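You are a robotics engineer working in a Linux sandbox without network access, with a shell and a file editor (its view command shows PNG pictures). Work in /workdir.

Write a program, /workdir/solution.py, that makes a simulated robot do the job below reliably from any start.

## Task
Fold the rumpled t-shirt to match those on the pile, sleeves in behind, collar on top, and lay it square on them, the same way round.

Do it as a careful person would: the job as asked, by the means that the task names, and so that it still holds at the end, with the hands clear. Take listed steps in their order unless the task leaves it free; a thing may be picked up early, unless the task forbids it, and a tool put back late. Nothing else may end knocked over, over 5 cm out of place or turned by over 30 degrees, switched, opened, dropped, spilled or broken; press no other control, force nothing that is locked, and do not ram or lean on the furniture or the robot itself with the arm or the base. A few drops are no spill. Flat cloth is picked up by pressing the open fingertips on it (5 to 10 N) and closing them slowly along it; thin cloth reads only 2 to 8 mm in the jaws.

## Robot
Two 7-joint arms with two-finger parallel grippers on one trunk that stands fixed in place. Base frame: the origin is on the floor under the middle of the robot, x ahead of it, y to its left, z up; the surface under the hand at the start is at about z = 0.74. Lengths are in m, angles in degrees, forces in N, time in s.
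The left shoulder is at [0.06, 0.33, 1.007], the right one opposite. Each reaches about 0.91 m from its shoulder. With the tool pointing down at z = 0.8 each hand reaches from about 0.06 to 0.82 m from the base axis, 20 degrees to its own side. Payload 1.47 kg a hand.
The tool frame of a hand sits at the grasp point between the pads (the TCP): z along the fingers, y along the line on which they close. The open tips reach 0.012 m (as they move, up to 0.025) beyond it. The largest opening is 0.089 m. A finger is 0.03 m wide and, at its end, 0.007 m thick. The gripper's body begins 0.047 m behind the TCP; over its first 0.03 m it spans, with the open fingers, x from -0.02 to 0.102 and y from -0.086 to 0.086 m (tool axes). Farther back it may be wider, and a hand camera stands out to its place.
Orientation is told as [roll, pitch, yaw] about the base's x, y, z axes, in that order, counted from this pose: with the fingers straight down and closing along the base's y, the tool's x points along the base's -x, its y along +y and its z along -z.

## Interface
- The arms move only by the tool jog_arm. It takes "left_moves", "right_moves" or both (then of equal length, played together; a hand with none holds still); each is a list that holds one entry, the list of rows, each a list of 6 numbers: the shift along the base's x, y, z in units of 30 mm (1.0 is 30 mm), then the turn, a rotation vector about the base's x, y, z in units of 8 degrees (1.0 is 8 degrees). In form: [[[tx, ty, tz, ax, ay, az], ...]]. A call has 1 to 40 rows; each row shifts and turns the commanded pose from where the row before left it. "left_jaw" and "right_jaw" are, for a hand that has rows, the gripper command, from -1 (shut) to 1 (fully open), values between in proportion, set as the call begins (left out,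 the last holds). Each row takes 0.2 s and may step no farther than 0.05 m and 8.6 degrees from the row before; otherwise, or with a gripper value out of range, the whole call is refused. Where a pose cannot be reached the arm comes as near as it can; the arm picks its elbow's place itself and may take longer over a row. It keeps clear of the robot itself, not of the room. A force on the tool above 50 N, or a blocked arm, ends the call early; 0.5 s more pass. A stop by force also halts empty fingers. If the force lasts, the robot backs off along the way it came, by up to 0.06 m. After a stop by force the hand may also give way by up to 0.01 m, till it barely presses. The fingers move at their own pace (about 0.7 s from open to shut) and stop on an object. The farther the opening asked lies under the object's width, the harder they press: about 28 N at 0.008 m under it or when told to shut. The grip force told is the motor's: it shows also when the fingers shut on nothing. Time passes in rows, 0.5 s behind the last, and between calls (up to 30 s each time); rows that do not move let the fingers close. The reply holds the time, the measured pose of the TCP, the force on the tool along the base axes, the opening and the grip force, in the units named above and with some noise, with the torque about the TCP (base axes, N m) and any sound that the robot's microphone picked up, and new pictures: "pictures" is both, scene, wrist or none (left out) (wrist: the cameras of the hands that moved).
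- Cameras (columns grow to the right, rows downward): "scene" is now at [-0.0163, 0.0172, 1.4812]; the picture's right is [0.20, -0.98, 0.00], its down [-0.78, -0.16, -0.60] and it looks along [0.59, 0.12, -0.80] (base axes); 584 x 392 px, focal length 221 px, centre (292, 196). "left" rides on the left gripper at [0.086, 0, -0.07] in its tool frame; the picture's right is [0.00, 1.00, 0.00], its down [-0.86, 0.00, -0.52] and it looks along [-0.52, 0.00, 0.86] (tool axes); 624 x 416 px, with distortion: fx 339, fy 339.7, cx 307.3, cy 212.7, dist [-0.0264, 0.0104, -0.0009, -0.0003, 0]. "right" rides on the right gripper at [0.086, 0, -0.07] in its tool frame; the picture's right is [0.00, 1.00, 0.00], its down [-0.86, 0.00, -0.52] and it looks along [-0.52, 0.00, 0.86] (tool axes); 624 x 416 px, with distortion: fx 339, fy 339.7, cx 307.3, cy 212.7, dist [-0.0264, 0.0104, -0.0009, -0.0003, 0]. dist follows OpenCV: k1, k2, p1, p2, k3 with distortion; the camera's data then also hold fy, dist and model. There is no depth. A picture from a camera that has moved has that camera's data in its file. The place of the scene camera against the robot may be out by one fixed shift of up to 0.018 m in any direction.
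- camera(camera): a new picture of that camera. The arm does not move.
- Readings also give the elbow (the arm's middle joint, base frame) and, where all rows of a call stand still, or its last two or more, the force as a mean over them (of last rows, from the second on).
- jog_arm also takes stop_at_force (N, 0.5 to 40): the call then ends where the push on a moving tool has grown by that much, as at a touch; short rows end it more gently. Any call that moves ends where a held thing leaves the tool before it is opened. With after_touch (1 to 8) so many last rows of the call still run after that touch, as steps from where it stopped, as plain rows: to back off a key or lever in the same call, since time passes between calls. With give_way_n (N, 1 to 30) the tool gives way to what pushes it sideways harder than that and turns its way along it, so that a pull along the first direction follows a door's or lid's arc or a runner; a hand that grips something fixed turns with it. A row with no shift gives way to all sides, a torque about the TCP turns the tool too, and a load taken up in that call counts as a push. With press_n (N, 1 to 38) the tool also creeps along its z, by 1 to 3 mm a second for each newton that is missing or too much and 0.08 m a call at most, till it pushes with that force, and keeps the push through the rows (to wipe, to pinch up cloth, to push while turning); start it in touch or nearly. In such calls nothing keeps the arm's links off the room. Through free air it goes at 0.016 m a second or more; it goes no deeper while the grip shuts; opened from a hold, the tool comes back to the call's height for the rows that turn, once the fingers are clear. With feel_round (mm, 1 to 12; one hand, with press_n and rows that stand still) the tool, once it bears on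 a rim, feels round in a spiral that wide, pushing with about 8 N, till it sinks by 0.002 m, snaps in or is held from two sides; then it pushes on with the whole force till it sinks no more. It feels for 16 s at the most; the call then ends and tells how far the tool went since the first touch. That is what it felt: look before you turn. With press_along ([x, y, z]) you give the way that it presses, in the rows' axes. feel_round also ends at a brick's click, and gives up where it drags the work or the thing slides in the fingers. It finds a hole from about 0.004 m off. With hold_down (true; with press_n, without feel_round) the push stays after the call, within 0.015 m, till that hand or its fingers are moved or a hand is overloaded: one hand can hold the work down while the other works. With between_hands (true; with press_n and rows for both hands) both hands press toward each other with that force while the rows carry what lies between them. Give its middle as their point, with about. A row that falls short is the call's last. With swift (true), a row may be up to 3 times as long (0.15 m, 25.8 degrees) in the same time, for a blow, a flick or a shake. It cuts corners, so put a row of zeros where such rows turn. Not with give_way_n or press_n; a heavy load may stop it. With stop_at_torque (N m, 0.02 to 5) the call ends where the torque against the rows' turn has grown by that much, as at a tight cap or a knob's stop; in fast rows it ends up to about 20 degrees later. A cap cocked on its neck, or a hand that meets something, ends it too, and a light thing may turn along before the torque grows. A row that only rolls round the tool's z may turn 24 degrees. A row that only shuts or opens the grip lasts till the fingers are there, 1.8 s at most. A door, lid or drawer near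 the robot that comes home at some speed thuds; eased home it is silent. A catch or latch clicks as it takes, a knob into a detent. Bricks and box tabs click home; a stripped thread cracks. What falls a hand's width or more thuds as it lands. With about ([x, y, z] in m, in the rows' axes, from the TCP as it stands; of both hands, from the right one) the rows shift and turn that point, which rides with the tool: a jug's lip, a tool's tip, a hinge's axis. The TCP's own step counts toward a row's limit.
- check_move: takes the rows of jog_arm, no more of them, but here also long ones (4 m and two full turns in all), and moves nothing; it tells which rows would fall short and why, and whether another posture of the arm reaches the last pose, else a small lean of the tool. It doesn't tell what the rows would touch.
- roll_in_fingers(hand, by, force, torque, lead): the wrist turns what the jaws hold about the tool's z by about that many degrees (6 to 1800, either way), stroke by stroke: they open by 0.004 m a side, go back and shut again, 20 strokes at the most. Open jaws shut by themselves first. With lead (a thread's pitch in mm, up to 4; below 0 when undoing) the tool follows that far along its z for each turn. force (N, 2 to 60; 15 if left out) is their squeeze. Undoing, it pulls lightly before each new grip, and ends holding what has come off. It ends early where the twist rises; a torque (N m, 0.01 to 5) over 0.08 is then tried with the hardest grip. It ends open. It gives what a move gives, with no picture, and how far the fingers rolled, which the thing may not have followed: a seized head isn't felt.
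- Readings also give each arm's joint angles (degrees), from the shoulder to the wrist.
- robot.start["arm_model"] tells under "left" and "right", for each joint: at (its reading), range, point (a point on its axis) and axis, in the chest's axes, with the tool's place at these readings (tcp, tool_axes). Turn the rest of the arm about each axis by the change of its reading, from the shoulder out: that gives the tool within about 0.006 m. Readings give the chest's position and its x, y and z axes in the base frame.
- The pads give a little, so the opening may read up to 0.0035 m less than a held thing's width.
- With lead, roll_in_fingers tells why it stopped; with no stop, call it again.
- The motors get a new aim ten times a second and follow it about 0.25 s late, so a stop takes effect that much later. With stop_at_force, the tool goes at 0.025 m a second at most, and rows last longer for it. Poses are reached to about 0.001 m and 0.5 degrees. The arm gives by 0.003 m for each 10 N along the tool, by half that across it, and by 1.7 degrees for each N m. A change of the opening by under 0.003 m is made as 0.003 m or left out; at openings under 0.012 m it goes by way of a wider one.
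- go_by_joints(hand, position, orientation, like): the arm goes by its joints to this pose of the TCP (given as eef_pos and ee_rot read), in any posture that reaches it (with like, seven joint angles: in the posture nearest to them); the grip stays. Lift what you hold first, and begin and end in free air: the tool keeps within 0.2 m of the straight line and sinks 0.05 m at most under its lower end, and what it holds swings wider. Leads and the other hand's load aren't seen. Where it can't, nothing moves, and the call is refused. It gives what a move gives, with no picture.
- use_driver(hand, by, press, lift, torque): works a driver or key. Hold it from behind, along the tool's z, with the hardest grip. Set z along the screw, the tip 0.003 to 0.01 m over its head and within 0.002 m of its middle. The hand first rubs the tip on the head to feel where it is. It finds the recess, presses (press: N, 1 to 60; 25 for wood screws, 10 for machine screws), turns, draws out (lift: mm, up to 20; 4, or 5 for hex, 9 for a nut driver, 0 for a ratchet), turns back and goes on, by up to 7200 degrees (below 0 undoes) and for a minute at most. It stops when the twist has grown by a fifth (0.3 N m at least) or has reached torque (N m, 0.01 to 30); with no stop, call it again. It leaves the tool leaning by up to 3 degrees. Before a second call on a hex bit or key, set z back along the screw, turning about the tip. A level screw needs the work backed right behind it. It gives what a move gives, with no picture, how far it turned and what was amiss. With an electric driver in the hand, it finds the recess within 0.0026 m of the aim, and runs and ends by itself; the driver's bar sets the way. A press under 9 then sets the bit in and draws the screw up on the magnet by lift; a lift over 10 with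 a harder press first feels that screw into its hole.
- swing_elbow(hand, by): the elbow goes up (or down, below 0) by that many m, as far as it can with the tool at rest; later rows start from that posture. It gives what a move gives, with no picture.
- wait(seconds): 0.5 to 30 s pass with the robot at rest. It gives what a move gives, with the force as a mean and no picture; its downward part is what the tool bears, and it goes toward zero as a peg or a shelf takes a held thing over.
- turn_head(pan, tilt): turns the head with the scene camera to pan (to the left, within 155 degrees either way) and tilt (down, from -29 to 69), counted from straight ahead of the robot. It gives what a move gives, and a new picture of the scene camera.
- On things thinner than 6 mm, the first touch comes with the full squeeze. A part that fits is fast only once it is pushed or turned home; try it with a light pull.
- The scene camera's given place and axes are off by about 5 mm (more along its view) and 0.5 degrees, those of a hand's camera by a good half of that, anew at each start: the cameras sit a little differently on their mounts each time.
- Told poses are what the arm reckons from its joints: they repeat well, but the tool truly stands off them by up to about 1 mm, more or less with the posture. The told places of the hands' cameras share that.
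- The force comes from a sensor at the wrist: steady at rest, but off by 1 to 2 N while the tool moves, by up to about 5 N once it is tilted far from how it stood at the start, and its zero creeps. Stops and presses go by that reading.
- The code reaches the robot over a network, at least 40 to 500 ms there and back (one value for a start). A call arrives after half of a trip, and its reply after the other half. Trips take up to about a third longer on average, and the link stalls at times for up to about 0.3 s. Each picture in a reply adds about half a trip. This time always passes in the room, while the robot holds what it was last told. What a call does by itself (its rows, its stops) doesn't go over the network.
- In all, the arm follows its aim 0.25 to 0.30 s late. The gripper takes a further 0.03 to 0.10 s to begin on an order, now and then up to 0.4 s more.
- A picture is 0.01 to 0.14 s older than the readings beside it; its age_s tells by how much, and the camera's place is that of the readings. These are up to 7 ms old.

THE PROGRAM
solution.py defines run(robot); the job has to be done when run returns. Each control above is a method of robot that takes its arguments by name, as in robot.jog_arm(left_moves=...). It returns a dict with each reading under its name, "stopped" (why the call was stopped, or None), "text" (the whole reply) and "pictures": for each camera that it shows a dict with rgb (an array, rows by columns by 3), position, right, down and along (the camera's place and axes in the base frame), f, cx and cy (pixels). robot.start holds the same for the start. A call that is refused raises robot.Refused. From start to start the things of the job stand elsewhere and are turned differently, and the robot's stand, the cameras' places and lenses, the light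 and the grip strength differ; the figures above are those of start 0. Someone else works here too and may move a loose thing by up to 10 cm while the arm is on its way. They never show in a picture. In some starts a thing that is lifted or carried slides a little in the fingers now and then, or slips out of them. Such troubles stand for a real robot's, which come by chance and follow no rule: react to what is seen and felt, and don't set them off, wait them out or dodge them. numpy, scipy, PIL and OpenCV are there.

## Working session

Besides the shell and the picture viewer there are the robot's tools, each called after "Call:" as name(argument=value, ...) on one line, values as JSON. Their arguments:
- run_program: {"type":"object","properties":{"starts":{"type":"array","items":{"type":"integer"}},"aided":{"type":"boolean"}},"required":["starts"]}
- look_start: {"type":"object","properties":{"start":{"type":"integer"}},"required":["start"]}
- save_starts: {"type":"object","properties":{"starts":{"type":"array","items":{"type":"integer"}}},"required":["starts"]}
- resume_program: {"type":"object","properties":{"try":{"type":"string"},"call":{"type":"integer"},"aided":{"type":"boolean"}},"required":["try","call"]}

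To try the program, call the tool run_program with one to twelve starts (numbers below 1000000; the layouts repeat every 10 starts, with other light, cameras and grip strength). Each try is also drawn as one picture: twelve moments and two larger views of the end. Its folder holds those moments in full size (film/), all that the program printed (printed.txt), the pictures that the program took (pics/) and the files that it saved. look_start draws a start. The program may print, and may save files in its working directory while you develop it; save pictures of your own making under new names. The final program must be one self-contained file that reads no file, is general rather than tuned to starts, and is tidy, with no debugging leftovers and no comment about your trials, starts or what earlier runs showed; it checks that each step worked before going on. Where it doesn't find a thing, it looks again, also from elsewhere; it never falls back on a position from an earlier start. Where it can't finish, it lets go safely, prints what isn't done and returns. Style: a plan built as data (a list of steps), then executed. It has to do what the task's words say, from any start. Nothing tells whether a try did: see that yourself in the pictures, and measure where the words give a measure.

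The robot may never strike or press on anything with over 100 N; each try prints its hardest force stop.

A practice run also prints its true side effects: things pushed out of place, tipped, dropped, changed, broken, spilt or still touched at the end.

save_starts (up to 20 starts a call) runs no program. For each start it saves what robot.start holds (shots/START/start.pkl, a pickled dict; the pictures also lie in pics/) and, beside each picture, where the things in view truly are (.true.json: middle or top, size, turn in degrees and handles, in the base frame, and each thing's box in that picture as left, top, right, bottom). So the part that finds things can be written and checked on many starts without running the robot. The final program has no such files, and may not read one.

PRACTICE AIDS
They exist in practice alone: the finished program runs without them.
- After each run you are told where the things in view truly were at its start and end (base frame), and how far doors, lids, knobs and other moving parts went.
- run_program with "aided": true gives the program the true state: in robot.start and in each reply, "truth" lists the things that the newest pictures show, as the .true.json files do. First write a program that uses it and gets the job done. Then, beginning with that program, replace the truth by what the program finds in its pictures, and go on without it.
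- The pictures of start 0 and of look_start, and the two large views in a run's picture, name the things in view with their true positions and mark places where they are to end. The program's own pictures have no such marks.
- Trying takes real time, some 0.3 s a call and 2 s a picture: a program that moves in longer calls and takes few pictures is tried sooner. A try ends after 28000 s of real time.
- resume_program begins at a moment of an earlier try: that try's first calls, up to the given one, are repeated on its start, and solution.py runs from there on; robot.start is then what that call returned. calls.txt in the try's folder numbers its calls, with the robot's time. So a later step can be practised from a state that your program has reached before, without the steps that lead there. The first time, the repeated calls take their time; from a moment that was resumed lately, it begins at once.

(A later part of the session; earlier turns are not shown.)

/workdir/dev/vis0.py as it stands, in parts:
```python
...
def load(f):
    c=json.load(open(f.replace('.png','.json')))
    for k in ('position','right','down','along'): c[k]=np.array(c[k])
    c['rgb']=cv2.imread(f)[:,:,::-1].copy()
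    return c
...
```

```bash
cd /workdir; sed -n 560,1104p solution.py
```

```text
NARROW, WIDE, WIDEST = 0.03, 0.045, 0.06   # openings for a pinch at a flat edge, on thick cloth and round a folded corner
PILE_TOP = TABLE + 0.041
NEAREST = 0.33              # the arms work no closer to the trunk than this


def either_closing(*pairs):
    """Grips for the left and right hand at each pair of places, closing across the line between them or along it."""
    return [{"left": (a, heading(a - b) + turn), "right": (b, heading(a - b) + turn)} for a, b in pairs for turn in (90, 0)]


class Job:
    """What is known of the bench, the shirt and the pile, and the acts and checks that the plan is made of."""

    def __init__(self, robot):
        self.hands = Hands(robot)
        self.arm = self.hands.arm
        self.near, self.middle = NEAREST, 0.03   # where to look until the bench has been seen
        self.doing = "find the shirt and the pile"
        self.slack = 1.0
        self.laid_by = self.last_hold = None
        self.ends = cycle((0, 180))
        self.shapeless = 0
        self.remedies = cycle([Job.hold_sleeves, Job.hold_hem, Job.hold_sleeves, Job.hold_side, Job.hold_sleeves, Job.open_out])
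        self.doubled = self.on_pile = self.patted = self.pile_moved = False

    # ---- looking

    def views(self, back):
        for h in HANDS:
            p = pose((self.near + 0.01 - back, self.middle + SIDE[h] * (0.17 + back)), 1.3 + back, 180, (42, 0))
            swings = np.array([0, -0.05, 0.05, -0.1, 0.1])
            q = self.arm[h].postures(np.tile(p, (len(swings), 1)), swings)
            self.hands.go_by_joints(h, p, q[np.argmin(self.arm[h].risk(q, self.hands.wall - 0.03) + np.abs(swings))])
        pictures = self.hands.stay(HANDS, 1, {h: 0 for h in HANDS}, pictures="wrist")["pictures"]
        return [View(pictures[h]) for h in HANDS]

    def search(self, find):
        """Runs a finder on new pictures and, if it finds nothing, on pictures from elsewhere."""
        try:
            return find(self.views(0))
        except Trouble:
            return find(self.views(0.06))

    def survey(self):
        self.bench = b = self.search(Bench)
        self.hands.wall, self.near, self.middle = b.wall, max(b.front + 0.02, NEAREST), b.middle
        self.centre = float(np.clip(0, b.right + 0.3, b.left - 0.3))
        self.pile_at = b.pile_at
        self.look_at_pile()
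        self.home, self.width = self.pile, self.pile.size[1] - 0.005
        if self.pile.own(GRID[self.print].mean(0))[0] > 0:
            raise Trouble("the pile does not lie with its collars away from the robot")
        self.look()

    def look(self):
        self.search(self.find_shirt)
        if area(self.pile.region(-0.02) & self.seen[0].wood) > 0.002:
            self.look_at_pile()
            self.search(self.find_shirt)

    def look_at_pile(self):
        """Looks from close by where the pile stands aside, else with both cameras."""
        if self.pile_at[1] > self.middle + 0.3:
            p = pose((max(self.pile_at[0] - 0.1, 0.36), self.pile_at[1] - 0.06), 1.12, 180, (30, 6))
            with suppress(Trouble):
                route = self.hands.prepare([{"left": [p, p + UP * 0.01]}])
                reply = self.hands.reach(part(route, 0, 1), {"left": JAW_SPAN}, rest=2, pictures="wrist")
                return self.find_pile([View(reply["pictures"]["left"])])
        self.search(self.find_pile)

    def look_at_both(self):
        self.look_at_pile()
        if not self.on_pile:
            self.look()

    def find_shirt(self, views):
        a, b = views
        found = blobs((a.cloth | b.cloth) & ~a.wood & ~b.wood & ~self.pile.region(0.02), 0.01)
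        if not found:
            raise Trouble("the shirt is not in view")
        self.note(views, found[0])

    def find_pile(self, views):
        views = [View(v.camera, PILE_TOP + (0.014 if self.on_pile else -0.011)) for v in views]
        found = blobs(agreed(views, "cloth") & (self.on_pile | (GRID[..., 0] < self.pile_at[0] + 0.15)), 0.02)
        if not found:
            raise Trouble("the pile is not in view")
        self.note(views, min(found, key=lambda m: np.linalg.norm(GRID[m].mean(0) - self.pile_at)))
        self.pile = Box(self.mask, 0)
        self.pile_at = self.pile.middle

    def note(self, views, mask):
        self.seen, self.mask = views, mask
        self.print = mask & agreed(views, "print", 0.004)
        self.face_up = area(self.print) > 3.5e-4

    def creases(self, region):
        return np.mean([view.creases(region & grown(self.mask, -0.014)) for view in self.seen])

    def inward(self, xy):
        near = self.mask & (np.linalg.norm(GRID - xy, axis=2) < 0.05)
        return unit(GRID[near if near.any() else self.mask].mean(0) - xy)

    def bulk(self, xy):
        return area(self.mask & (np.linalg.norm(GRID - xy, axis=2) < 0.08))

    def edge_grip(self, xy, out, inset):
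        """The point that far inside the outline, on the line through xy along the heading `out`."""
        line = xy + np.outer(np.arange(-0.05, 0.05, 0.001), toward(out))
        cells = np.clip(np.round(to_cell(line)).astype(int), 0, np.array(MAP_SHAPE[::-1]) - 1)
        inside = line[self.mask[cells[:, 1], cells[:, 0]]]
        return (inside[-1] if len(inside) else xy) - toward(out) * inset

    # ---- handling

    def aloft(self, hand, p):
        """A pose above p in free air, on the hand's own side."""
        side = SIDE[hand]
        y = min(side * max(side * p[1], side * self.middle + 0.16), self.hands.wall - 0.2)
        return self.arm[hand].leaning((np.clip(p[0], 0.44, 0.66), y), TABLE + 0.27, p[3])

    def approach(self, choices, width, either_way=True):
        """Picks one of the routes and brings the fingers over its head; returns it."""
        whole = lambda h, r: [self.aloft(h, r[0]), r[0] + UP * 0.06, *r, r[-1] + UP * 0.06, self.aloft(h, r[-1])]
        routes = self.hands.prepare(({h: whole(h, r) for h, r in routes.items()} for routes in choices), either_way)
        self.hands.reach(part(routes, 0, 2), {h: width for h in routes}, speed=0.45)
        return part(routes, 2, -2)

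    def take(self, choices, width):
        """Pinches the cloth at the head of one of the routes; returns the rest of it."""
        routes = self.approach(choices, width)
        self.hands.reach({h: [r[0] + UP * 0.008] for h, r in routes.items()})
        self.laid_by = None
        missed = self.hands.pinch(list(routes))
        if missed:
            deeper = {h: routes[h][0] + np.r_[self.inward(routes[h][0][:2]) * 0.008, 0.008, 0, 0, 0] for h in missed}
            self.hands.stay(missed, 2, {h: 0.02 for h in missed})
            self.hands.reach({h: [routes[h][0] + UP * 0.03] for h in missed})
            self.hands.reach({h: [p + UP * 0.03, p + UP * 0.03, p] for h, p in deeper.items()}, {h: width + 0.012 for h in missed})
            if self.hands.pinch(missed):
                raise Trouble("a pinch caught no cloth")
        return part(routes, 1)

    def let_go(self, ways, width=0.035):
        """Opens the fingers and leaves, at first along the ways."""
        def route(hand):
            p = self.hands.pose(hand)
            for share in (1, 0.5, 0):
                away = [self.arm[hand].eased(p + pose(np.multiply(ways[hand], share), z, 0)) for z in (0.005, 0.06)]
                if np.linalg.norm(away[0][4:]) < 48:
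                    break
            return [p, p, *away]

        self.hands.move({h: route(h) for h in ways}, {h: max(width, self.hands.now[h + "_opening"]) for h in ways})
        self.hands.move({h: [self.aloft(h, self.hands.pose(h))] for h in ways}, speed=0.45)

    def free_hands(self):
        """After a mishap: puts down on the table what the hands hold, and lifts them clear."""
        high = [h for h in HANDS if self.hands.holds(h) and self.hands.pose(h)[2] > TABLE + 0.2]
        low = [h for h in HANDS if self.hands.pose(h)[2] < TABLE + 0.2]
        if len(high) == 1:
            hand, other = high[0], HANDS[high[0] == "left"]
            p = self.hands.pose(other)
            self.hands.move({other: [self.arm[other].leaning((0.42, self.middle + SIDE[other] * 0.28), 1.2, p[3])]}, {other: WIDE})
            self.hands.move({hand: self.down_route(hand, self.hands.pose(hand)[3])})
            self.doubled = self.on_pile = False
        elif high:
            span = min(np.linalg.norm(self.hands.pose("left")[:3] - self.hands.pose("right")[:3]), 0.3)
            self.hands.move(self.lay_routes({h: self.hands.pose(h)[3] for h in HANDS}, span, self.middle, 0.42))
        if high or low:
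            self.let_go({h: (0, 0) for h in high or low})

    # ---- spreading

    def lay_routes(self, yaws, span, y, length, away=False):
        """From the hanging shirt to the end of laying it down, toward the robot or away from it."""
        at = lambda x, z: {h: self.arm[h].leaning((x, y + SIDE[h] * span / 2), z, yaw) for h, yaw in yaws.items()}
        far, high = self.near + length + 0.06, TABLE + length + 0.04
        if away:
            edge, end = max(self.bench.front + 0.005, 0.3), np.clip(self.bench.front + 0.45, 0.77, 0.828)
            stops = [at(0.5, high), at(edge - 0.06, TABLE + 0.52), at(edge + 0.01, TABLE + 0.41), at(end - 0.08, TABLE + 0.09), at(end, TABLE + 0.045)]
        else:
            while not all(self.arm[h].reaches(p) for h, p in at(far, high).items()):
                far -= 0.01
            stops = [at(0.5, high), at(far, high), at(far - 0.07, high - 0.09), at(self.near + 0.1, TABLE + 0.09), at(self.near + 0.02, TABLE + 0.045)]
        return {h: [s[h] for s in stops] for h in yaws}

    def down_route(self, hand, yaw):
        """How one hand lets the hanging shirt down: in the middle of the table, or beyond the pile if that stands there."""
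        if self.pile_is_home():
            return self.lay_routes({hand: yaw}, 0.16, self.middle, 0.5)[hand]
        return [self.arm[hand].leaning((self.pile_at[0] + 0.28, self.centre), TABLE + z, yaw) for z in (0.54, 0.08)]

    def spread(self, choices, y, length, width, away=False):
        """Holds the shirt up by two points, draws them taut and lays it down. A choice gives each hand's place and closing heading."""
        def routes_for(grips):
            line = grips["left"][0] - grips["right"][0]
            poses = {h: self.arm[h].pinch_pose(xy, closing, width) for h, (xy, closing) in grips.items()}
            lay = self.lay_routes({h: p[3] + wrapped(90 - heading(line)) for h, p in poses.items()}, np.linalg.norm(line), y, length, away)
            return {h: [p, self.arm[h].leaning(p[:2], TABLE + 0.14, p[3]), *lay[h]] for h, p in poses.items()}

        routes = self.take(map(routes_for, choices), width)
        self.hands.carry(part(routes, 0, 2), speed=0.4)
        self.hands.move({h: [self.arm[h].leaning((r[1][0], y + SIDE[h] * 0.33), r[1][2], r[1][3])] for h, r in routes.items()}, stop_at_force=3)
        if not all(self.hands.holds(h) for h in HANDS):
            raise Trouble("the cloth slipped out of the fingers")
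        span = np.linalg.norm(self.hands.pose("left")[:3] - self.hands.pose("right")[:3]) - 0.012
        self.hands.carry(self.lay_routes({h: r[1][3] for h, r in routes.items()}, span, y, length, away))
        self.let_go({h: (0.035 if away else -0.02, 0) for h in HANDS}, 0.03 if away else 0.06)

    def open_out(self):
        """Spreads a shirt of no clear shape: by its farthest ends or, once laid down, by what hung lowest."""
        edge = outline(self.mask & (GRID[..., 0] > self.bench.front + 0.005))[::2]
        low, (deep, wide) = edge[edge[:, 0] < self.near + 0.09], np.ptp(edge, axis=0)
        corners = [edge[np.argmax(edge @ [1, side])] for side in (1, -1)]
        if self.laid_by is None or not len(low):
            gaps = np.linalg.norm(edge[:, None] - edge, axis=2)
            ends, keep = edge[list(np.unravel_index(gaps.argmax(), gaps.shape))], HANDS
        elif deep > max(1.15 * wide, 0.38) and corners[0][1] - corners[1][1] > 0.15:
            ends, keep = corners, HANDS
        else:
            old = {h: low[np.argmax(SIDE[h] * low[:, 1] - 0.5 * low[:, 0])] for h in self.laid_by}
            kept = min(old, key=lambda h: self.bulk(old[h]))
            ends = [edge[np.argmax(edge @ [1, 0.2 * SIDE[kept]])], old[kept]]
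            keep = [HANDS[int(ends[0][1] < ends[1][1])]]
        left, right = sorted((p + self.inward(p) * 0.022 for p in ends), key=lambda p: -p[1])
        self.spread(either_closing((left, right), (right, left)), self.middle - 0.05 * sum(SIDE[h] for h in keep), 0.42, WIDE)
        self.laid_by = keep

    def hang(self):
        """Lifts the shirt with one hand, off the pile or the table, so that it falls open, and lets it down where there is room."""
        edge, first = outline(self.mask), next(self.ends)
        rays = edge - GRID[self.mask].mean(0)

        def route(hand, xy, closing):
            arm = self.arm[hand]
            grip = arm.pinch_pose(xy, closing, WIDE, z=PILE_TOP + 0.008 if self.on_pile else TABLE + 0.006)
            top = arm.leaning((np.clip(xy[0], self.near + 0.22, 0.66), xy[1]), TABLE + 0.54, grip[3])
            return [grip, arm.leaning(xy, TABLE + 0.14, grip[3]), top, *self.down_route(hand, grip[3])]

        def choices():
            for out in (toward(first), -toward(first)):
                xy = edge[np.argmax(rays @ out - np.abs(rays[:, 1]))] - out * 0.018
                for hand in sorted(HANDS, key=lambda h: -SIDE[h] * xy[1]):
                    yield from ({hand: route(hand, xy, closing)} for closing in (0, 40, -40))

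        routes = self.take(choices(), WIDE)
        self.hands.carry(routes, speed=0.3)
        self.let_go({h: (0, 0) for h in routes}, 0.06)
        self.doubled = self.on_pile = False

    def unfold(self):
        """Holds the doubled shirt up by the corners of its hem, which show beyond its shoulders."""
        edge = outline(self.mask)
        ends = [self.edge_grip(edge[np.argmax(edge @ [1, 0.6 * side])] - [0, 0.012 * side], 0, 0.006) for side in (1, -1)]
        self.spread(either_closing(ends), self.centre, 0.46, NARROW)

    def hem_grip(self, side):
        return self.edge_grip(self.fit.corner("hem", side) - toward(self.fit.angle + 90 * side) * 0.011, self.fit.angle + 180, 0.008)

    def hold_hem(self):
        """Holds the shirt up by its hem and lays it face down, with the collar toward the robot."""
        fit, sides = self.fit, dict(zip(HANDS, (1, -1) if self.face_up else (-1, 1)))
        by_hem = {h: (self.hem_grip(s), fit.angle) for h, s in sides.items()}
        by_sides = {h: (self.edge_grip(fit.corner("hem", s) + toward(fit.angle) * 0.014, fit.angle + 90 * s, 0.008), fit.angle + 90) for h, s in sides.items()}
        self.spread([by_hem, by_sides], self.centre, 0.46, NARROW, away=True)

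    def hold_sleeves(self):
        """Holds the shirt up by its sleeves, so that its body hangs true and its hem falls open."""
        fit, side = self.fit, 1 if self.face_up else -1
        tips = [self.edge_grip(fit.rigid(fit.tip(s)), fit.angle + 90 * s, 0.016) for s in (side, -side)]
        self.spread(either_closing(tips), self.middle, 0.42, WIDE)

    def hold_side(self):
        """Holds the shirt up by a shoulder and the corner of the hem below it, and lays it crosswise, face up if it can."""
        fit, side = self.fit, 1 if self.face_up else -1
        for way, s in ((1, side), (-1, -side), (1, -side), (-1, side)):
            ends = self.edge_grip(fit.place([0.432, s * 0.15]), fit.angle, 0.014), self.hem_grip(s)
            with suppress(NoWay):
                return self.spread(either_closing(ends[::way]), self.middle + 0.04 * way, 0.44, WIDE)
        raise NoWay("neither side of the shirt can be held")

    def flatten(self):
        """Lifts the shirt and lays it down again, by the first hold that suits how it lies and that the arms can take."""
        self.shapeless = 0 if self.is_spread() else self.shapeless + 1
        if self.doubled:
            holds = [Job.unfold, Job.open_out, Job.hang]
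        elif self.shapeless:
            holds = [Job.open_out, Job.hang] if self.shapeless % 8 else [Job.hang, Job.open_out]
        else:
            again = self.last_hold is Job.hold_hem and not self.face_up
            holds = [next(self.remedies) if again else Job.hold_hem, Job.hold_side, Job.open_out, Job.hang]
        self.doubled = False
        for self.last_hold in holds:
            with suppress(NoWay):
                return self.last_hold(self)

    def is_spread(self):
        self.fit = fit = Fit.best(self.mask)
        hem = np.linalg.norm(fit.corner("hem", 1) - fit.corner("hem", -1))
        return fit.overlap > 0.69 and hem > 0.255

    def is_flat(self):
        if not self.is_spread() or self.face_up:
            return False
        fit, slack = self.fit, self.slack
        body = drawn(fit.rigid(np.array([[0, -0.172], [0, 0.172], [0.42, 0.172], [0.42, -0.172]])))
        bare, creases = area(body & ~self.mask) / area(body), self.creases(grown(body, -0.026))
        return (abs(wrapped(fit.angle - 180)) < 8 * slack and fit.overlap > 0.86 and bare < 0.035 * slack and creases < 0.0042 * slack
                and abs(fit.rigid([0.24, 0])[1] - self.centre) < 0.06 and fit.rigid([0.48, 0])[0] > self.bench.front - 0.03
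                and min(side * fit.tip(side)[1] for side in (1, -1)) > 0.196 / slack)

    # ---- folding

    def fold_over(self, choices, width, rise, least=0.01):
        """Carries the cloth over in an arc. A choice gives each hand's place, closing heading, least lean and goal."""
        def route(hand, xy, closing, lean, goal):
            arm, height = self.arm[hand], max(rise * np.linalg.norm(goal - xy) / 2 - 0.015, least)
            grip = arm.pinch_pose(xy, closing, width, lean)
            arc = (0.08, 0.4), (0.28, 0.85), (0.5, 1), (0.72, 0.85), (0.92, 0.4), (1, 0)
            way = [arm.leaning(xy + (goal - xy) * f, TABLE + 0.04 + up * height, grip[3], lean) for f, up in arc]
            return [grip] + [p if lean else arm.holding(p[:2], p[2] - 0.02, p[3]) for p in way]

        routes = self.take(({h: route(h, *grip) for h, grip in grips.items()} for grips in choices), width)
        self.hands.carry(routes, speed=0.16)
        self.let_go({h: unit(r[-1][:2] - r[0][:2]) * 0.015 for h, r in routes.items()}, 0.04)

    def fold_side(self, side):
        """Folds one side, with its sleeve, onto the back."""
        fit, (own, other) = self.fit, HANDS[::-side]
        out, tip = fit.angle + 90 * side, fit.tip(side)
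        if side < 0:
            self.neck = fit.neck()
        up, across = fit.own(self.neck)
        skew = np.clip(across / up, -0.06, 0.06)

        def mirrored(xy):
            x, y = fit.own(xy)
            return fit.rigid([x, 2 * skew * x + side * (self.width + 0.016) - y])

        def grips(up, slant, lean):
            hem = self.edge_grip(fit.corner("hem", side) + toward(fit.angle) * up, out, 0.008)
            cuff = self.edge_grip(fit.rigid(tip - [0.004, 0]), fit.angle + slant * side, 0.012)
            return {other: (cuff, fit.angle + slant * side, lean, mirrored(cuff)), own: (hem, out, 0, mirrored(hem))}

        choices = (grips(up, *cuff) for up in (0.022, 0.05, 0.08) for cuff in ((50, 25), (50, 35), (35, 35)))
        self.fold_over(choices, NARROW, 0.75, 0.01 if abs(tip[1]) > 0.235 else 0.05)

    def side_folded(self, side):
        half = self.width / 2
        fit = Fit(self.mask, self.fit.angle, half if side > 0 else 1, -half)
        up, across = (fit.own(fit.edge) * [1, side]).T
        jut, dent = across.max() - half, half - np.percentile(across[(np.abs(up - 0.225) <= 0.175) & (across >= 0)], 5)
        if fit.overlap < 0.85 or jut > 0.018 * self.slack or dent > 0.024 * self.slack or self.face_up:
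            return False
        self.fit = fit
        return True

    def fold_collar(self):
        """Folds the collar end over onto the hem, so that the chest comes on top."""
        box = Box(self.mask, wrapped(self.fit.angle - 180))
        own = box.own(box.edge)
        neck, hem = np.percentile(own[:, 0], [0.5, 94])
        sides = lambda a, b: np.percentile(own[(own[:, 0] > a) & (own[:, 0] < b), 1], [20, 80])
        top, bottom = sides(neck + 0.04, neck + 0.09), sides(hem - 0.1, hem - 0.03)
        aside = np.clip(box.own(self.neck)[1] - top.mean(), -0.015, 0.015)

        def grip(side, slant):
            corner, closing = box.place([neck + 0.036, top.mean() + side * (np.ptp(top) / 2 - 0.012)]), box.angle - side * slant
            xy = self.edge_grip(corner, closing + 180, 0.018)
            x, y = box.own(xy) - [neck, top.mean()]
            return xy, closing, 0, box.place([hem - 0.005 - x, bottom.mean() - aside + y + side * 0.004])

        self.doubled = True
        self.fold_over(({h: grip(SIDE[h], slant) for h in HANDS} for slant in (25, 0, 45)), 0.036, 0.45)

    def is_neat(self, box, over, jut):
        """Whether what was last seen shows the chest, is at most that much longer and wider than the pile, and juts out no farther."""
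        excess = (box.size - self.home.size) / self.slack
        return (self.face_up and np.all((excess > -0.018) & (excess < over) & (box.jut / self.slack < jut))
                and abs(box.own(GRID[self.print].mean(0))[1]) < 0.02 * self.slack)

    def is_packet(self):
        self.packet = Box(self.mask, wrapped(self.fit.angle - 180))
        return self.is_neat(self.packet, (0.022, 0.027), (0.018, 0.0105))

    # ---- stacking

    def slide_pile(self, way, angle):
        """Pushes the pile sideways along the way, with the open fingers against its side, and leaves it at that angle."""
        pile, shift = self.pile, way[-1] - self.pile.middle
        side = 1 if shift[1] > -0.02 else -1
        ahead = 0.004 - 0.11 * np.clip(shift[0] / max(abs(shift[1]), 0.01), -0.4, 0.4)

        def pusher(middle, turn, gap=0.0, lean=0):
            xy = middle + turned([ahead, -side * (self.home.size[1] / 2 + 0.017 + gap)], turn)
            return pose(xy, TABLE + 0.016 + 0.0004 * lean, 90 + turn - side * self.home.flare, (0, lean))

        first = pusher(pile.middle, angle, 0.03) if side > 0 else pusher(pile.middle, pile.angle, 0.012, lean=8)
        route = [first] + [pusher(xy + [slip * shift[0], 0], angle) for xy, slip in zip(way, (0.15, 0.26))]
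        routes = self.approach([{"left": route}], JAW_SPAN, either_way=False)
        self.hands.reach(part(routes, 0, 1), stop_at_force=8)
        self.pile_moved = True
        try:
            self.hands.reach(part(routes, 1), speed=0.14)
        finally:
            self.pile_at = way[-1] + self.hands.pose("left")[:2] - route[-1][:2]
        self.let_go({"left": (0, -side * 0.012)})

    def station(self):
        """Where the pile has to stand to take the folded shirt: just before its fold."""
        xy = self.packet.place([-self.packet.size[0] / 2 - 0.168, 0])
        return np.array([min(max(xy[0], self.bench.front + 0.075), self.home.middle[0]), xy[1]])

    def fetch_pile(self):
        goal = self.station()
        self.look_at_pile()
        if not self.pile_moved:
            self.home = self.pile
        self.slide_pile([xy for xy in (goal + [0, 0.24], goal) if xy[1] < self.pile_at[1] - 0.1 or xy is goal], self.packet.angle)

    def pile_is_fetched(self):
        off = self.pile.middle - self.station()
        return not self.on_pile and np.all(np.abs(off + [0.01, 0]) < [0.042, 0.03]) and abs(self.pile.angle - self.packet.angle) < 10 and self.is_packet()

    def stack(self):
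        """Draws the folded shirt onto the pile by both corners of its fold."""
        packet, pile = self.packet, self.pile

        def route(hand, closing):
            arm, out = self.arm[hand], toward(packet.angle + 139 * SIDE[hand])
            rays = packet.edge - packet.middle
            xy = packet.edge[np.argmax(rays @ out - 3 * np.abs(rays @ turned(out, 90)))] - out * 0.02
            grip = arm.pinch_pose(xy, packet.angle + closing * SIDE[hand], WIDEST) + UP * 0.006
            (end, y), yaw = packet.own(xy), grip[3] + pile.angle - packet.angle
            over = (0.12, 0.06), (0, 0.062), (-0.07, 0.042), (end, 0.022)
            return [grip, arm.holding(xy, TABLE + 0.06, grip[3])] + [arm.holding(pile.place([x, 0.96 * y + 0.003]), PILE_TOP + z, yaw) for x, z in over]

        routes = self.take(({h: route(h, closing) for h in HANDS} for closing in (139, 160, 180)), WIDEST)
        self.hands.reach(part(routes, 0, 1), speed=0.16)
        if not all(self.hands.holds(h, 0.004) for h in HANDS):
            self.hands.move({h: [r[0] - UP * 0.035] for h, r in routes.items()})
            raise Trouble("not all layers of the corners are in the fingers")
        self.on_pile, self.patted = True, False
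        self.hands.carry(part(routes, 1), speed=0.16)
        self.let_go({h: (0, 0) for h in HANDS})

    def is_stacked(self):
        return self.on_pile and self.is_neat(self.pile, (0.024, 0.028), (0.018, 0.017))

    def pat(self):
        """Pats the shirt all over with the open fingertips, so that it settles on the pile."""
        self.patted = True
        spots = [self.pile.place([x, y * way]) for x, way in zip((-0.07, 0.025, -0.05, 0.045), cycle((1, -1))) for y in np.linspace(-0.08, 0.08, 5)]
        route = [pose(xy, PILE_TOP + z, self.pile.angle + 90) for xy in spots for z in (0.07, 0.033, 0.033, 0.07, 0.07)]
        self.hands.reach(self.approach([{"left": route}], 0.05))
        self.let_go({"left": (0, 0)})

    def is_settled(self):
        return self.patted and self.is_stacked()

    def return_pile(self):
        self.slide_pile([self.home.middle], self.home.angle)

    def pile_is_home(self):
        return np.linalg.norm(self.pile.middle - self.home.middle) < 0.035 and abs(self.pile.angle - self.home.angle) < 15

    def attempt(self, step):
        try:
            step.act(self)
        except Trouble as trouble:
            print(f"While trying to {step.name}: {trouble}.")
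            with suppress(Trouble):
                self.free_hands()
        step.see(self)


# ---------------------------------------------------------------- the plan

# A step is tried while the shirt is ready for it and until it is done; `see` is the look that follows each try.
Step = namedtuple("Step", "name ready act see done tries")
always = lambda job: True
left_folded, right_folded = (partial(Job.side_folded, side=s) for s in (-1, 1))
FLATTEN = Step("lay the shirt flat, face down", always, Job.flatten, Job.look, Job.is_flat, 12)
RETURN = Step("slide the pile back", always, Job.return_pile, Job.look_at_pile, Job.pile_is_home, 3)
PLAN = [
    FLATTEN,
    Step("fold the left side in", Job.is_flat, partial(Job.fold_side, side=-1), Job.look, left_folded, 2),
    Step("fold the right side in", left_folded, partial(Job.fold_side, side=1), Job.look, right_folded, 2),
    Step("fold the collar end over", right_folded, Job.fold_collar, Job.look, Job.is_packet, 2),
    Step("slide the pile up to the shirt", Job.is_packet, Job.fetch_pile, Job.look_at_both, Job.pile_is_fetched, 3),
    Step("draw it onto the pile", Job.pile_is_fetched, Job.stack, Job.look_at_both, Job.is_stacked, 3),
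    Step("pat it smooth", Job.is_stacked, Job.pat, Job.look_at_pile, Job.is_settled, 1),
    RETURN,
    Step("leave it neat on the pile", always, None, None, Job.is_stacked, 0),
]
AFRESH = [
    Step("take the shirt off the pile", always, Job.hang, Job.look_at_pile, lambda job: not job.on_pile, 3),
    RETURN,
]
PASSES = 5


def work(job, steps):
    """Does the steps in turn. Returns the first that could not be done and whether it had all its tries, or None."""
    for step in steps:
        tries, job.doing = 0, step.name
        while not step.done(job):
            if tries == step.tries or not step.ready(job):
                return step, tries == step.tries
            job.attempt(step)
            tries += 1
    return None


def execute(job):
    """Goes through the plan, starting afresh where a step goes wrong."""
    for passes_left in reversed(range(PASSES)):
        failed = work(job, PLAN)
        if not failed:
            return
        step, stuck = failed
        if not passes_left or step is RETURN or work(job, AFRESH):
            job.doing = step.name
            raise Trouble("it did not come out right")
        print(f"Could not {step.name}; starting afresh.")
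        job.slack += 0.05
        job.look()
        if stuck:
            job.attempt(FLATTEN)


def run(robot):
    job = Job(robot)
    try:
        job.survey()
        execute(job)
        print("Done: the shirt lies folded on the pile.")
    except Exception as trouble:
        print(f"Not done, from this step on: {job.doing} ({trouble}).")
        with suppress(Trouble):
            job.free_hands()
        with suppress(Trouble):
            if job.pile_moved and work(job, [RETURN]):
                print("The pile is not back in its place.")
```

```bash
cd /workdir; ls shots | head -30; python3 - <<'EOF'
import json,glob
for s in range(10):
    f=glob.glob('/workdir/shots/%d/**/*scene*.true.json'%s,recursive=True)
    if not f: continue
    d=json.load(open(f[0]))
    L=d if isinstance(d,list) else d.get('things',d)
    for t in L:
        if 'folded' in str(t.get('name','')): print(s,{k:v for k,v in t.items() if k not in('box','handles')})
EOF
```

```text
0
1
10
11
12
13
14
15
16
17
18
19
2
3
4
5
6
7
8
9
2 {'name': 'folded orange t-shirt', 'centre': [0.454, 0.507, 0.771], 'size': [0.215, 0.244, 0.021], 'yaw': -89.0, 'tilt': 0, 'foot_top_z': [0.761, 0.781]}
2 {'name': 'folded orange t-shirt', 'centre': [0.463, 0.512, 0.75], 'size': [0.215, 0.244, 0.021], 'yaw': -91.0, 'tilt': 0, 'foot_top_z': [0.738, 0.762]}
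3 {'name': 'folded orange t-shirt', 'centre': [0.454, 0.407, 0.771], 'size': [0.215, 0.244, 0.021], 'yaw': -89.0, 'tilt': 0, 'foot_top_z': [0.761, 0.781]}
3 {'name': 'folded orange t-shirt', 'centre': [0.463, 0.412, 0.75], 'size': [0.215, 0.244, 0.021], 'yaw': -91.0, 'tilt': 0, 'foot_top_z': [0.738, 0.762]}
4 {'name': 'folded orange t-shirt', 'centre': [0.554, 0.507, 0.771], 'size': [0.215, 0.244, 0.021], 'yaw': -89.0, 'tilt': 0, 'foot_top_z': [0.761, 0.781]}
5 {'name': 'folded orange t-shirt', 'centre': [0.504, 0.357, 0.771], 'size': [0.215, 0.244, 0.021], 'yaw': -89.0, 'tilt': 0, 'foot_top_z': [0.761, 0.781]}
6 {'name': 'folded orange t-shirt', 'centre': [0.555, 0.607, 0.771], 'size': [0.215, 0.244, 0.021], 'yaw': -89.0, 'tilt': 0, 'foot_top_z': [0.761, 0.781]}
6 {'name': 'folded orange t-shirt', 'centre': [0.563, 0.612, 0.75], 'size': [0.215, 0.244, 0.021], 'yaw': -91.0, 'tilt': 0, 'foot_top_z': [0.738, 0.762]}
8 {'name': 'folded orange t-shirt', 'centre': [0.505, 0.607, 0.771], 'size': [0.215, 0.244, 0.021], 'yaw': -89.0, 'tilt': 0, 'foot_top_z': [0.761, 0.781]}
8 {'name': 'folded orange t-shirt', 'centre': [0.513, 0.612, 0.75], 'size': [0.215, 0.244, 0.021], 'yaw': -91.0, 'tilt': 0, 'foot_top_z': [0.738, 0.762]}
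9 {'name': 'folded orange t-shirt', 'centre': [0.404, 0.357, 0.771], 'size': [0.215, 0.244, 0.021], 'yaw': -89.0, 'tilt': 0, 'foot_top_z': [0.761, 0.781]}
9 {'name': 'folded orange t-shirt', 'centre': [0.413, 0.362, 0.75], 'size': [0.215, 0.244, 0.021], 'yaw': -91.0, 'tilt': 0, 'foot_top_z': [0.738, 0.762]}
```

```bash
cd /workdir; head -5 runs/059_start112/calls.txt | cut -c1-300; grep -n -i "stop\|force on" runs/059_start112/calls.txt | cut -c1-260 | tail -12; wc -l runs/059_start112/calls.txt; ls dev; grep -l "passed its limit" runs/*/printed.txt
```

```text
1 3.8 s go_by_joints
2 8.3 s go_by_joints
3 10.1 s jog_arm
4 12.0 s go_by_joints
5 13.2 s jog_arm
150 runs/059_start112/calls.txt
a_core.py
alldraws.py
b0_head.py
b1_arm.py
b2_see.py
b3_fit.py
b4_hands.py
b5_job.py
build.sh
bump.py
calls.py
chk.py
cold.py
colg.py
colv.py
colz.py
core.py
cv.py
dbg.py
dbg_tail.py
dr.py
drag.py
ends.py
exp.sh
fake.py
fake2.py
fin.py
final.py
final_v1.py
final_v2.py
fk2.py
fk3.py
fk4.py
flap.py
flatm.py
grips.py
hook2.py
hooks.py
juts.py
kin.py
last.py
last2.py
last3.py
ld.py
lib0.py
looks.py
metrics.py
mont.py
neck.py
neck2.py
neck3.py
neck4.py
old_b1_051.py
old_b3_051.py
old_b4_011.py
old_b5_008.py
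old_b5_010.py
old_b5_011.py
old_b5_024.py
old_b5_034.py
old_b5_037.py
old_b5_038.py
old_b5_039pre.py
old_b5_044.py
old_b5_049.py
old_b5_050.py
old_b5_051.py
p1.py
p2.py
p3.py
p4.py
packs.py
plog.py
rep.sh
resume.py
ridge.py
seg.py
segtest.py
sg.py
shear.py
shr.py
sides.py
sl.py
slv.py
stages.py
states.py
stereo.py
stk.py
story.py
t1.py
t2.py
t3.py
tfit.py
tops.py
towall.py
towm.py
tpl.py
vis0.py
watch.py
x_collar.py
x_draw.py
x_draw2.py
x_hang.py
x_pat.py
x_probe.py
x_stack.py
x_tow.py
xl.sh
zoom.py
runs/004_start2/printed.txt
runs/057_start107/printed.txt
runs/059_start112/printed.txt
```

```bash
cd /workdir; grep -h -B1 -A1 "passed its limit" runs/0[3-5]*/printed.txt | cut -c1-260 | head -60; cat dev/exp.sh dev/final.py
```

```text
While trying to take the shirt off the pile: a move ended early (stopped in row 11 (right hand): the force on the tool passed its limit at 69 N (the readings are from after the stop) (hand on the other arm); the commanded pose is now the measured one).
--
While trying to slide the pile up to the shirt: a move ended early (stopped in row 19 (left hand): the force on the tool passed its limit at 50 N (the readings are from after the stop); the commanded pose is now the measured one).
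Done: the shirt lies folded on the pile.
#!/bin/bash
# exp.sh FILE "dict(...)"
cd /workdir/dev
cat b0_head.py b1_arm.py b2_see.py b3_fit.py > core.py
cat core.py b4_hands.py dbg.py b5_job.py resume.py $1 > ../solution.py
echo "V.update($2)" >> ../solution.py
python3 -m py_compile ../solution.py
import re,ast,py_compile
DOC='''"""Folds a rumpled t-shirt like those on the pile and lays it square on them.

The shirt is lifted and laid down until it lies flat and face down; then its sides and its collar end are folded over.
The pile stands by a wall, where only one arm gets at it, so it is slid up to the folded shirt, takes it, and is slid back.
All is seen with the hands' cameras. PLAN, at the end, lists the steps, each with the check that it has to pass.
"""
'''
s=''.join(open(f).read().rstrip('\n')+'\n\n\n' for f in ('b0_head.py','b1_arm.py','b2_see.py','b3_fit.py','b4_hands.py','b5_job.py'))
s=''.join(l for l in s.splitlines(True) if not re.match(r'\s*(log|fitlog|boxlog)\(',l))
s=re.sub(r'\n{4,}','\n\n\n',DOC+s).rstrip('\n')+'\n'
open('../solution.py','w').write(s); py_compile.compile('../solution.py',doraise=True)
t=ast.parse(s)
used={n.id for n in ast.walk(t) if isinstance(n,ast.Name) and isinstance(n.ctx,ast.Load)}|{n.attr for n in ast.walk(t) if isinstance(n,ast.Attribute) and isinstance(n.ctx,ast.Load)}
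made={n.id for n in ast.walk(t) if isinstance(n,ast.Name) and isinstance(n.ctx,ast.Store)}|{n.attr for n in ast.walk(t) if isinstance(n,ast.Attribute) and isinstance(n.ctx,ast.Store)}
made|={n.name for n in ast.walk(t) if isinstance(n,(ast.FunctionDef,ast.ClassDef))}|{a.asname or a.name for n in ast.walk(t) if isinstance(n,(ast.Import,ast.ImportFrom)) for a in n.names}|{n.arg for n in ast.walk(t) if isinstance(n,ast.arg)}
print('unused:',sorted(made-used)); print('lines',s.count('\n'),'longest',max(map(len,s.splitlines())), 'log' , re.findall(r'.*\blog\b.*',s))
```

```bash
cd /workdir/dev; cp b5_job.py old_b5_059.py; sed -i 's/(-0.07, 0.042), (end, 0.022)/(-0.07, 0.042), (end + 0.005, 0.022)/' b5_job.py; python3 final.py; diff final_v2.py ../solution.py; cp ../solution.py final_v3.py
```

```text
unused: ['_', '__init__', 'run']
lines 1104 longest 159 log ['        light = np.log(np.maximum(self.rgb[..., 0], 1)) * inside']
995c995
<             over = (0.12, 0.06), (0, 0.062), (-0.07, 0.042), (end, 0.022)
---
>             over = (0.12, 0.06), (0, 0.062), (-0.07, 0.042), (end + 0.005, 0.022)
```

Call:
run_program(starts=[120,121,122,123,124,125,126,127,128,129])

```text
start 120: the program ran to its end; ended at 406 s after 157 calls; force stops 0; side effects: none; picture: runs/060_start120/film.png
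truly, at the start (base frame, m): rumpled orange t-shirt middle [0.573, 0.05, 0.766], its own corners (two of the hem, then the upper outer ends) [[0.518, 0.027, 0.746], [0.544, 0.074, 0.742], [0.583, 0.017, 0.741], [0.569, 0.196, 0.747]], the middle of its top edge [0.612, 0.089, 0.742], 20% lying open; folded orange t-shirt middle [0.554, 0.507, 0.771], turned -89.0 degrees; folded orange t-shirt middle [0.563, 0.512, 0.75], turned -91.0 degrees
truly, at the end (base frame, m): rumpled orange t-shirt middle [0.547, 0.513, 0.792], its own corners (two of the hem, then the upper outer ends) [[0.669, 0.552, 0.79], [0.659, 0.48, 0.789], [0.561, 0.529, 0.787], [0.547, 0.591, 0.79]], the middle of its top edge [0.654, 0.525, 0.788], 28% lying open; folded orange t-shirt middle [0.552, 0.512, 0.771], turned -88.0 degrees; folded orange t-shirt middle [0.559, 0.509, 0.75], turned -89.0 degrees
Done: the shirt lies folded on the pile.

start 121: the program ran to its end; ended at 950 s after 391 calls; force stops 0; side effects: none; picture: runs/060_start121/film.png
truly, at the start (base frame, m): rumpled orange t-shirt middle [0.662, 0.251, 0.766], its own corners (two of the hem, then the upper outer ends) [[0.611, 0.22, 0.746], [0.63, 0.27, 0.742], [0.677, 0.22, 0.741], [0.637, 0.395, 0.747]], the middle of its top edge [0.695, 0.295, 0.742], 20% lying open; red plug middle [0.648, -0.25, 0.746], turned -90.0 degrees
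truly, at the end (base frame, m): rumpled orange t-shirt middle [0.592, 0.615, 0.792], its own corners (two of the hem, then the upper outer ends) [[0.717, 0.658, 0.791], [0.714, 0.579, 0.793], [0.595, 0.64, 0.788], [0.585, 0.696, 0.794]], the middle of its top edge [0.693, 0.608, 0.79], 28% lying open; folded orange t-shirt middle [0.6, 0.609, 0.771], turned -89.0 degrees; folded orange t-shirt middle [0.606, 0.609, 0.75], turned -89.0 degrees
Could not fold the collar end over; starting afresh.
While trying to lay the shirt flat, face down: a move ended early (out of reach).
While trying to lay the shirt flat, face down: a move ended early (out of reach).
While trying to lay the shirt flat, face down: a move ended early (out of reach).
While trying to lay the shirt flat, face down: a move ended early (out of reach).
While trying to lay the shirt flat, face down: a move ended early (out of reach).
While trying to lay the shirt flat, face down: a move ended early (out of reach).
Could not lay the shirt flat, face down; starting afresh.
Done: the shirt lies folded on the pile.

start 122: the program ran to its end; ended at 369 s after 135 calls; force stops 0; side effects: none; picture: runs/060_start122/film.png
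truly, at the start (base frame, m): rumpled orange t-shirt middle [0.518, 0.03, 0.766], its own corners (two of the hem, then the upper outer ends) [[0.46, 0.018, 0.746], [0.494, 0.059, 0.742], [0.521, -0.004, 0.741], [0.545, 0.174, 0.747]], the middle of its top edge [0.565, 0.06, 0.742], 20% lying open; folded orange t-shirt middle [0.455, 0.507, 0.771], turned -89.0 degrees; folded orange t-shirt middle [0.463, 0.512, 0.75], turned -91.0 degrees
truly, at the end (base frame, m): rumpled orange t-shirt middle [0.445, 0.511, 0.791], its own corners (two of the hem, then the upper outer ends) [[0.572, 0.57, 0.799], [0.574, 0.475, 0.79], [0.453, 0.555, 0.792], [0.468, 0.469, 0.794]], the middle of its top edge [0.545, 0.51, 0.787], 29% lying open; folded orange t-shirt middle [0.457, 0.508, 0.771], turned -88.0 degrees; folded orange t-shirt middle [0.463, 0.507, 0.75], turned -89.0 degrees
Done: the shirt lies folded on the pile.

start 123: the program ran to its end; ended at 367 s after 134 calls; force stops 0; side effects: none; picture: runs/060_start123/film.png
truly, at the start (base frame, m): rumpled orange t-shirt middle [0.525, 0.011, 0.766], its own corners (two of the hem, then the upper outer ends) [[0.471, -0.014, 0.746], [0.495, 0.034, 0.742], [0.536, -0.022, 0.741], [0.517, 0.157, 0.747]], the middle of its top edge [0.563, 0.051, 0.742], 21% lying open; folded orange t-shirt middle [0.454, 0.407, 0.771], turned -89.0 degrees; folded orange t-shirt middle [0.463, 0.412, 0.75], turned -91.0 degrees; red plug middle [0.498, -0.45, 0.746], turned -90.0 degrees
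truly, at the end (base frame, m): rumpled orange t-shirt middle [0.444, 0.413, 0.792], its own corners (two of the hem, then the upper outer ends) [[0.565, 0.456, 0.791], [0.57, 0.39, 0.79], [0.464, 0.449, 0.787], [0.426, 0.506, 0.791]], the middle of its top edge [0.554, 0.408, 0.787], 29% lying open; folded orange t-shirt middle [0.454, 0.41, 0.771], turned -87.0 degrees; folded orange t-shirt middle [0.468, 0.409, 0.75], turned -88.0 degrees
Done: the shirt lies folded on the pile.

start 124: the program ran to its end; ended at 311 s after 128 calls; force stops 0; side effects: none; picture: runs/060_start124/film.png
truly, at the start (base frame, m): rumpled orange t-shirt middle [0.633, 0.122, 0.766], its own corners (two of the hem, then the upper outer ends) [[0.581, 0.092, 0.746], [0.601, 0.142, 0.742], [0.647, 0.09, 0.741], [0.613, 0.267, 0.747]], the middle of its top edge [0.667, 0.165, 0.742], 20% lying open; folded orange t-shirt middle [0.554, 0.507, 0.771], turned -89.0 degrees
truly, at the end (base frame, m): rumpled orange t-shirt middle [0.545, 0.512, 0.791], its own corners (two of the hem, then the upper outer ends) [[0.673, 0.557, 0.789], [0.675, 0.491, 0.788], [0.554, 0.527, 0.786], [0.526, 0.573, 0.79]], the middle of its top edge [0.646, 0.52, 0.788], 28% lying open; folded orange t-shirt middle [0.548, 0.51, 0.771], turned -88.0 degrees; folded orange t-shirt middle [0.56, 0.509, 0.75], turned -89.0 degrees
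Done: the shirt lies folded on the pile.

start 125: the program ran to its end; ended at 1079 s after 431 calls; force stops 1, the hardest at 50 N; side effects: none; picture: runs/060_start125/film.png
truly, at the start (base frame, m): rumpled orange t-shirt middle [0.476, -0.044, 0.766], its own corners (two of the hem, then the upper outer ends) [[0.417, -0.043, 0.746], [0.459, -0.011, 0.742], [0.472, -0.079, 0.741], [0.534, 0.09, 0.747]], the middle of its top edge [0.528, -0.025, 0.742], 20% lying open; red plug middle [0.548, -0.5, 0.746], turned -90.0 degrees; folded orange t-shirt middle [0.504, 0.357, 0.771], turned -89.0 degrees; folded orange t-shirt middle [0.513, 0.362, 0.75], turned -91.0 degrees
truly, at the end (base frame, m): rumpled orange t-shirt middle [0.493, 0.364, 0.792], its own corners (two of the hem, then the upper outer ends) [[0.609, 0.401, 0.79], [0.626, 0.32, 0.791], [0.494, 0.307, 0.791], [0.535, 0.411, 0.797]], the middle of its top edge [0.599, 0.361, 0.787], 29% lying open; folded orange t-shirt middle [0.502, 0.361, 0.771], turned -87.0 degrees; folded orange t-shirt middle [0.515, 0.36, 0.75], turned -88.0 degrees
Could not fold the collar end over; starting afresh.
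Could not fold the collar end over; starting afresh.
While trying to slide the pile up to the shirt: a move ended early (stopped in row 15 (left hand): the force on the tool passed its limit at 50 N (the readings are from after the stop); the commanded pose is now the measured one).
Done: the shirt lies folded on the pile.

start 126: the program ran to its end; ended at 558 s after 179 calls; force stops 0; side effects: none; picture: runs/060_start126/film.png
truly, at the start (base frame, m): rumpled orange t-shirt middle [0.624, 0.22, 0.766], its own corners (two of the hem, then the upper outer ends) [[0.583, 0.176, 0.746], [0.588, 0.23, 0.742], [0.646, 0.193, 0.741], [0.563, 0.353, 0.747]], the middle of its top edge [0.645, 0.271, 0.742], 20% lying open; red plug middle [0.598, -0.25, 0.746], turned -90.0 degrees; folded orange t-shirt middle [0.555, 0.607, 0.771], turned -89.0 degrees; folded orange t-shirt middle [0.563, 0.612, 0.75], turned -91.0 degrees
truly, at the end (base frame, m): rumpled orange t-shirt middle [0.543, 0.612, 0.791], its own corners (two of the hem, then the upper outer ends) [[0.661, 0.657, 0.792], [0.668, 0.59, 0.789], [0.572, 0.598, 0.793], [0.538, 0.636, 0.789]], the middle of its top edge [0.649, 0.624, 0.787], 29% lying open; folded orange t-shirt middle [0.557, 0.609, 0.771], turned -87.0 degrees; folded orange t-shirt middle [0.566, 0.607, 0.75], turned -89.0 degrees
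Done: the shirt lies folded on the pile.

start 127: the program ran to its end; ended at 400 s after 136 calls; force stops 0; side effects: none; picture: runs/060_start127/film.png
truly, at the start (base frame, m): rumpled orange t-shirt middle [0.564, 0.233, 0.766], its own corners (two of the hem, then the upper outer ends) [[0.506, 0.22, 0.746], [0.54, 0.261, 0.742], [0.568, 0.198, 0.741], [0.59, 0.376, 0.747]], the middle of its top edge [0.61, 0.263, 0.742], 20% lying open; folded orange t-shirt middle [0.504, 0.607, 0.771], turned -89.0 degrees; folded orange t-shirt middle [0.513, 0.612, 0.75], turned -91.0 degrees; red plug middle [0.548, -0.25, 0.746], turned -90.0 degrees
truly, at the end (base frame, m): rumpled orange t-shirt middle [0.494, 0.615, 0.792], its own corners (two of the hem, then the upper outer ends) [[0.62, 0.657, 0.792], [0.622, 0.586, 0.794], [0.478, 0.654, 0.79], [0.505, 0.594, 0.791]], the middle of its top edge [0.602, 0.622, 0.788], 28% lying open; folded orange t-shirt middle [0.507, 0.61, 0.771], turned -88.0 degrees; folded orange t-shirt middle [0.513, 0.608, 0.75], turned -89.0 degrees
Done: the shirt lies folded on the pile.

start 128: the program ran to its end; ended at 391 s after 136 calls; force stops 0; side effects: none; picture: runs/060_start128/film.png
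truly, at the start (base frame, m): rumpled orange t-shirt middle [0.574, 0.21, 0.766], its own corners (two of the hem, then the upper outer ends) [[0.532, 0.168, 0.746], [0.539, 0.222, 0.742], [0.596, 0.183, 0.741], [0.519, 0.345, 0.747]], the middle of its top edge [0.597, 0.26, 0.742], 21% lying open; red plug middle [0.548, -0.25, 0.746], turned -90.0 degrees; folded orange t-shirt middle [0.505, 0.607, 0.771], turned -89.0 degrees; folded orange t-shirt middle [0.513, 0.612, 0.75], turned -91.0 degrees
truly, at the end (base frame, m): rumpled orange t-shirt middle [0.493, 0.614, 0.791], its own corners (two of the hem, then the upper outer ends) [[0.623, 0.669, 0.791], [0.617, 0.598, 0.796], [0.523, 0.66, 0.791], [0.53, 0.581, 0.795]], the middle of its top edge [0.59, 0.626, 0.787], 29% lying open; folded orange t-shirt middle [0.509, 0.611, 0.771], turned -88.0 degrees; folded orange t-shirt middle [0.516, 0.61, 0.75], turned -89.0 degrees
Done: the shirt lies folded on the pile.

start 129: the program ran to its end; ended at 332 s after 134 calls; force stops 0; side effects: none; picture: runs/060_start129/film.png
truly, at the start (base frame, m): rumpled orange t-shirt middle [0.473, -0.092, 0.766], its own corners (two of the hem, then the upper outer ends) [[0.42, -0.121, 0.746], [0.442, -0.071, 0.742], [0.486, -0.125, 0.741], [0.457, 0.053, 0.747]], the middle of its top edge [0.508, -0.051, 0.742], 20% lying open; folded orange t-shirt middle [0.404, 0.357, 0.771], turned -89.0 degrees; folded orange t-shirt middle [0.413, 0.362, 0.75], turned -91.0 degrees; red plug middle [0.448, -0.5, 0.746], turned -90.0 degrees
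truly, at the end (base frame, m): rumpled orange t-shirt middle [0.399, 0.358, 0.792], its own corners (two of the hem, then the upper outer ends) [[0.528, 0.395, 0.793], [0.523, 0.316, 0.79], [0.421, 0.374, 0.787], [0.386, 0.456, 0.792]], the middle of its top edge [0.508, 0.359, 0.788], 29% lying open; folded orange t-shirt middle [0.407, 0.358, 0.771], turned -90.0 degrees; folded orange t-shirt middle [0.418, 0.355, 0.75], turned -90.0 degrees
Done: the shirt lies folded on the pile.
```

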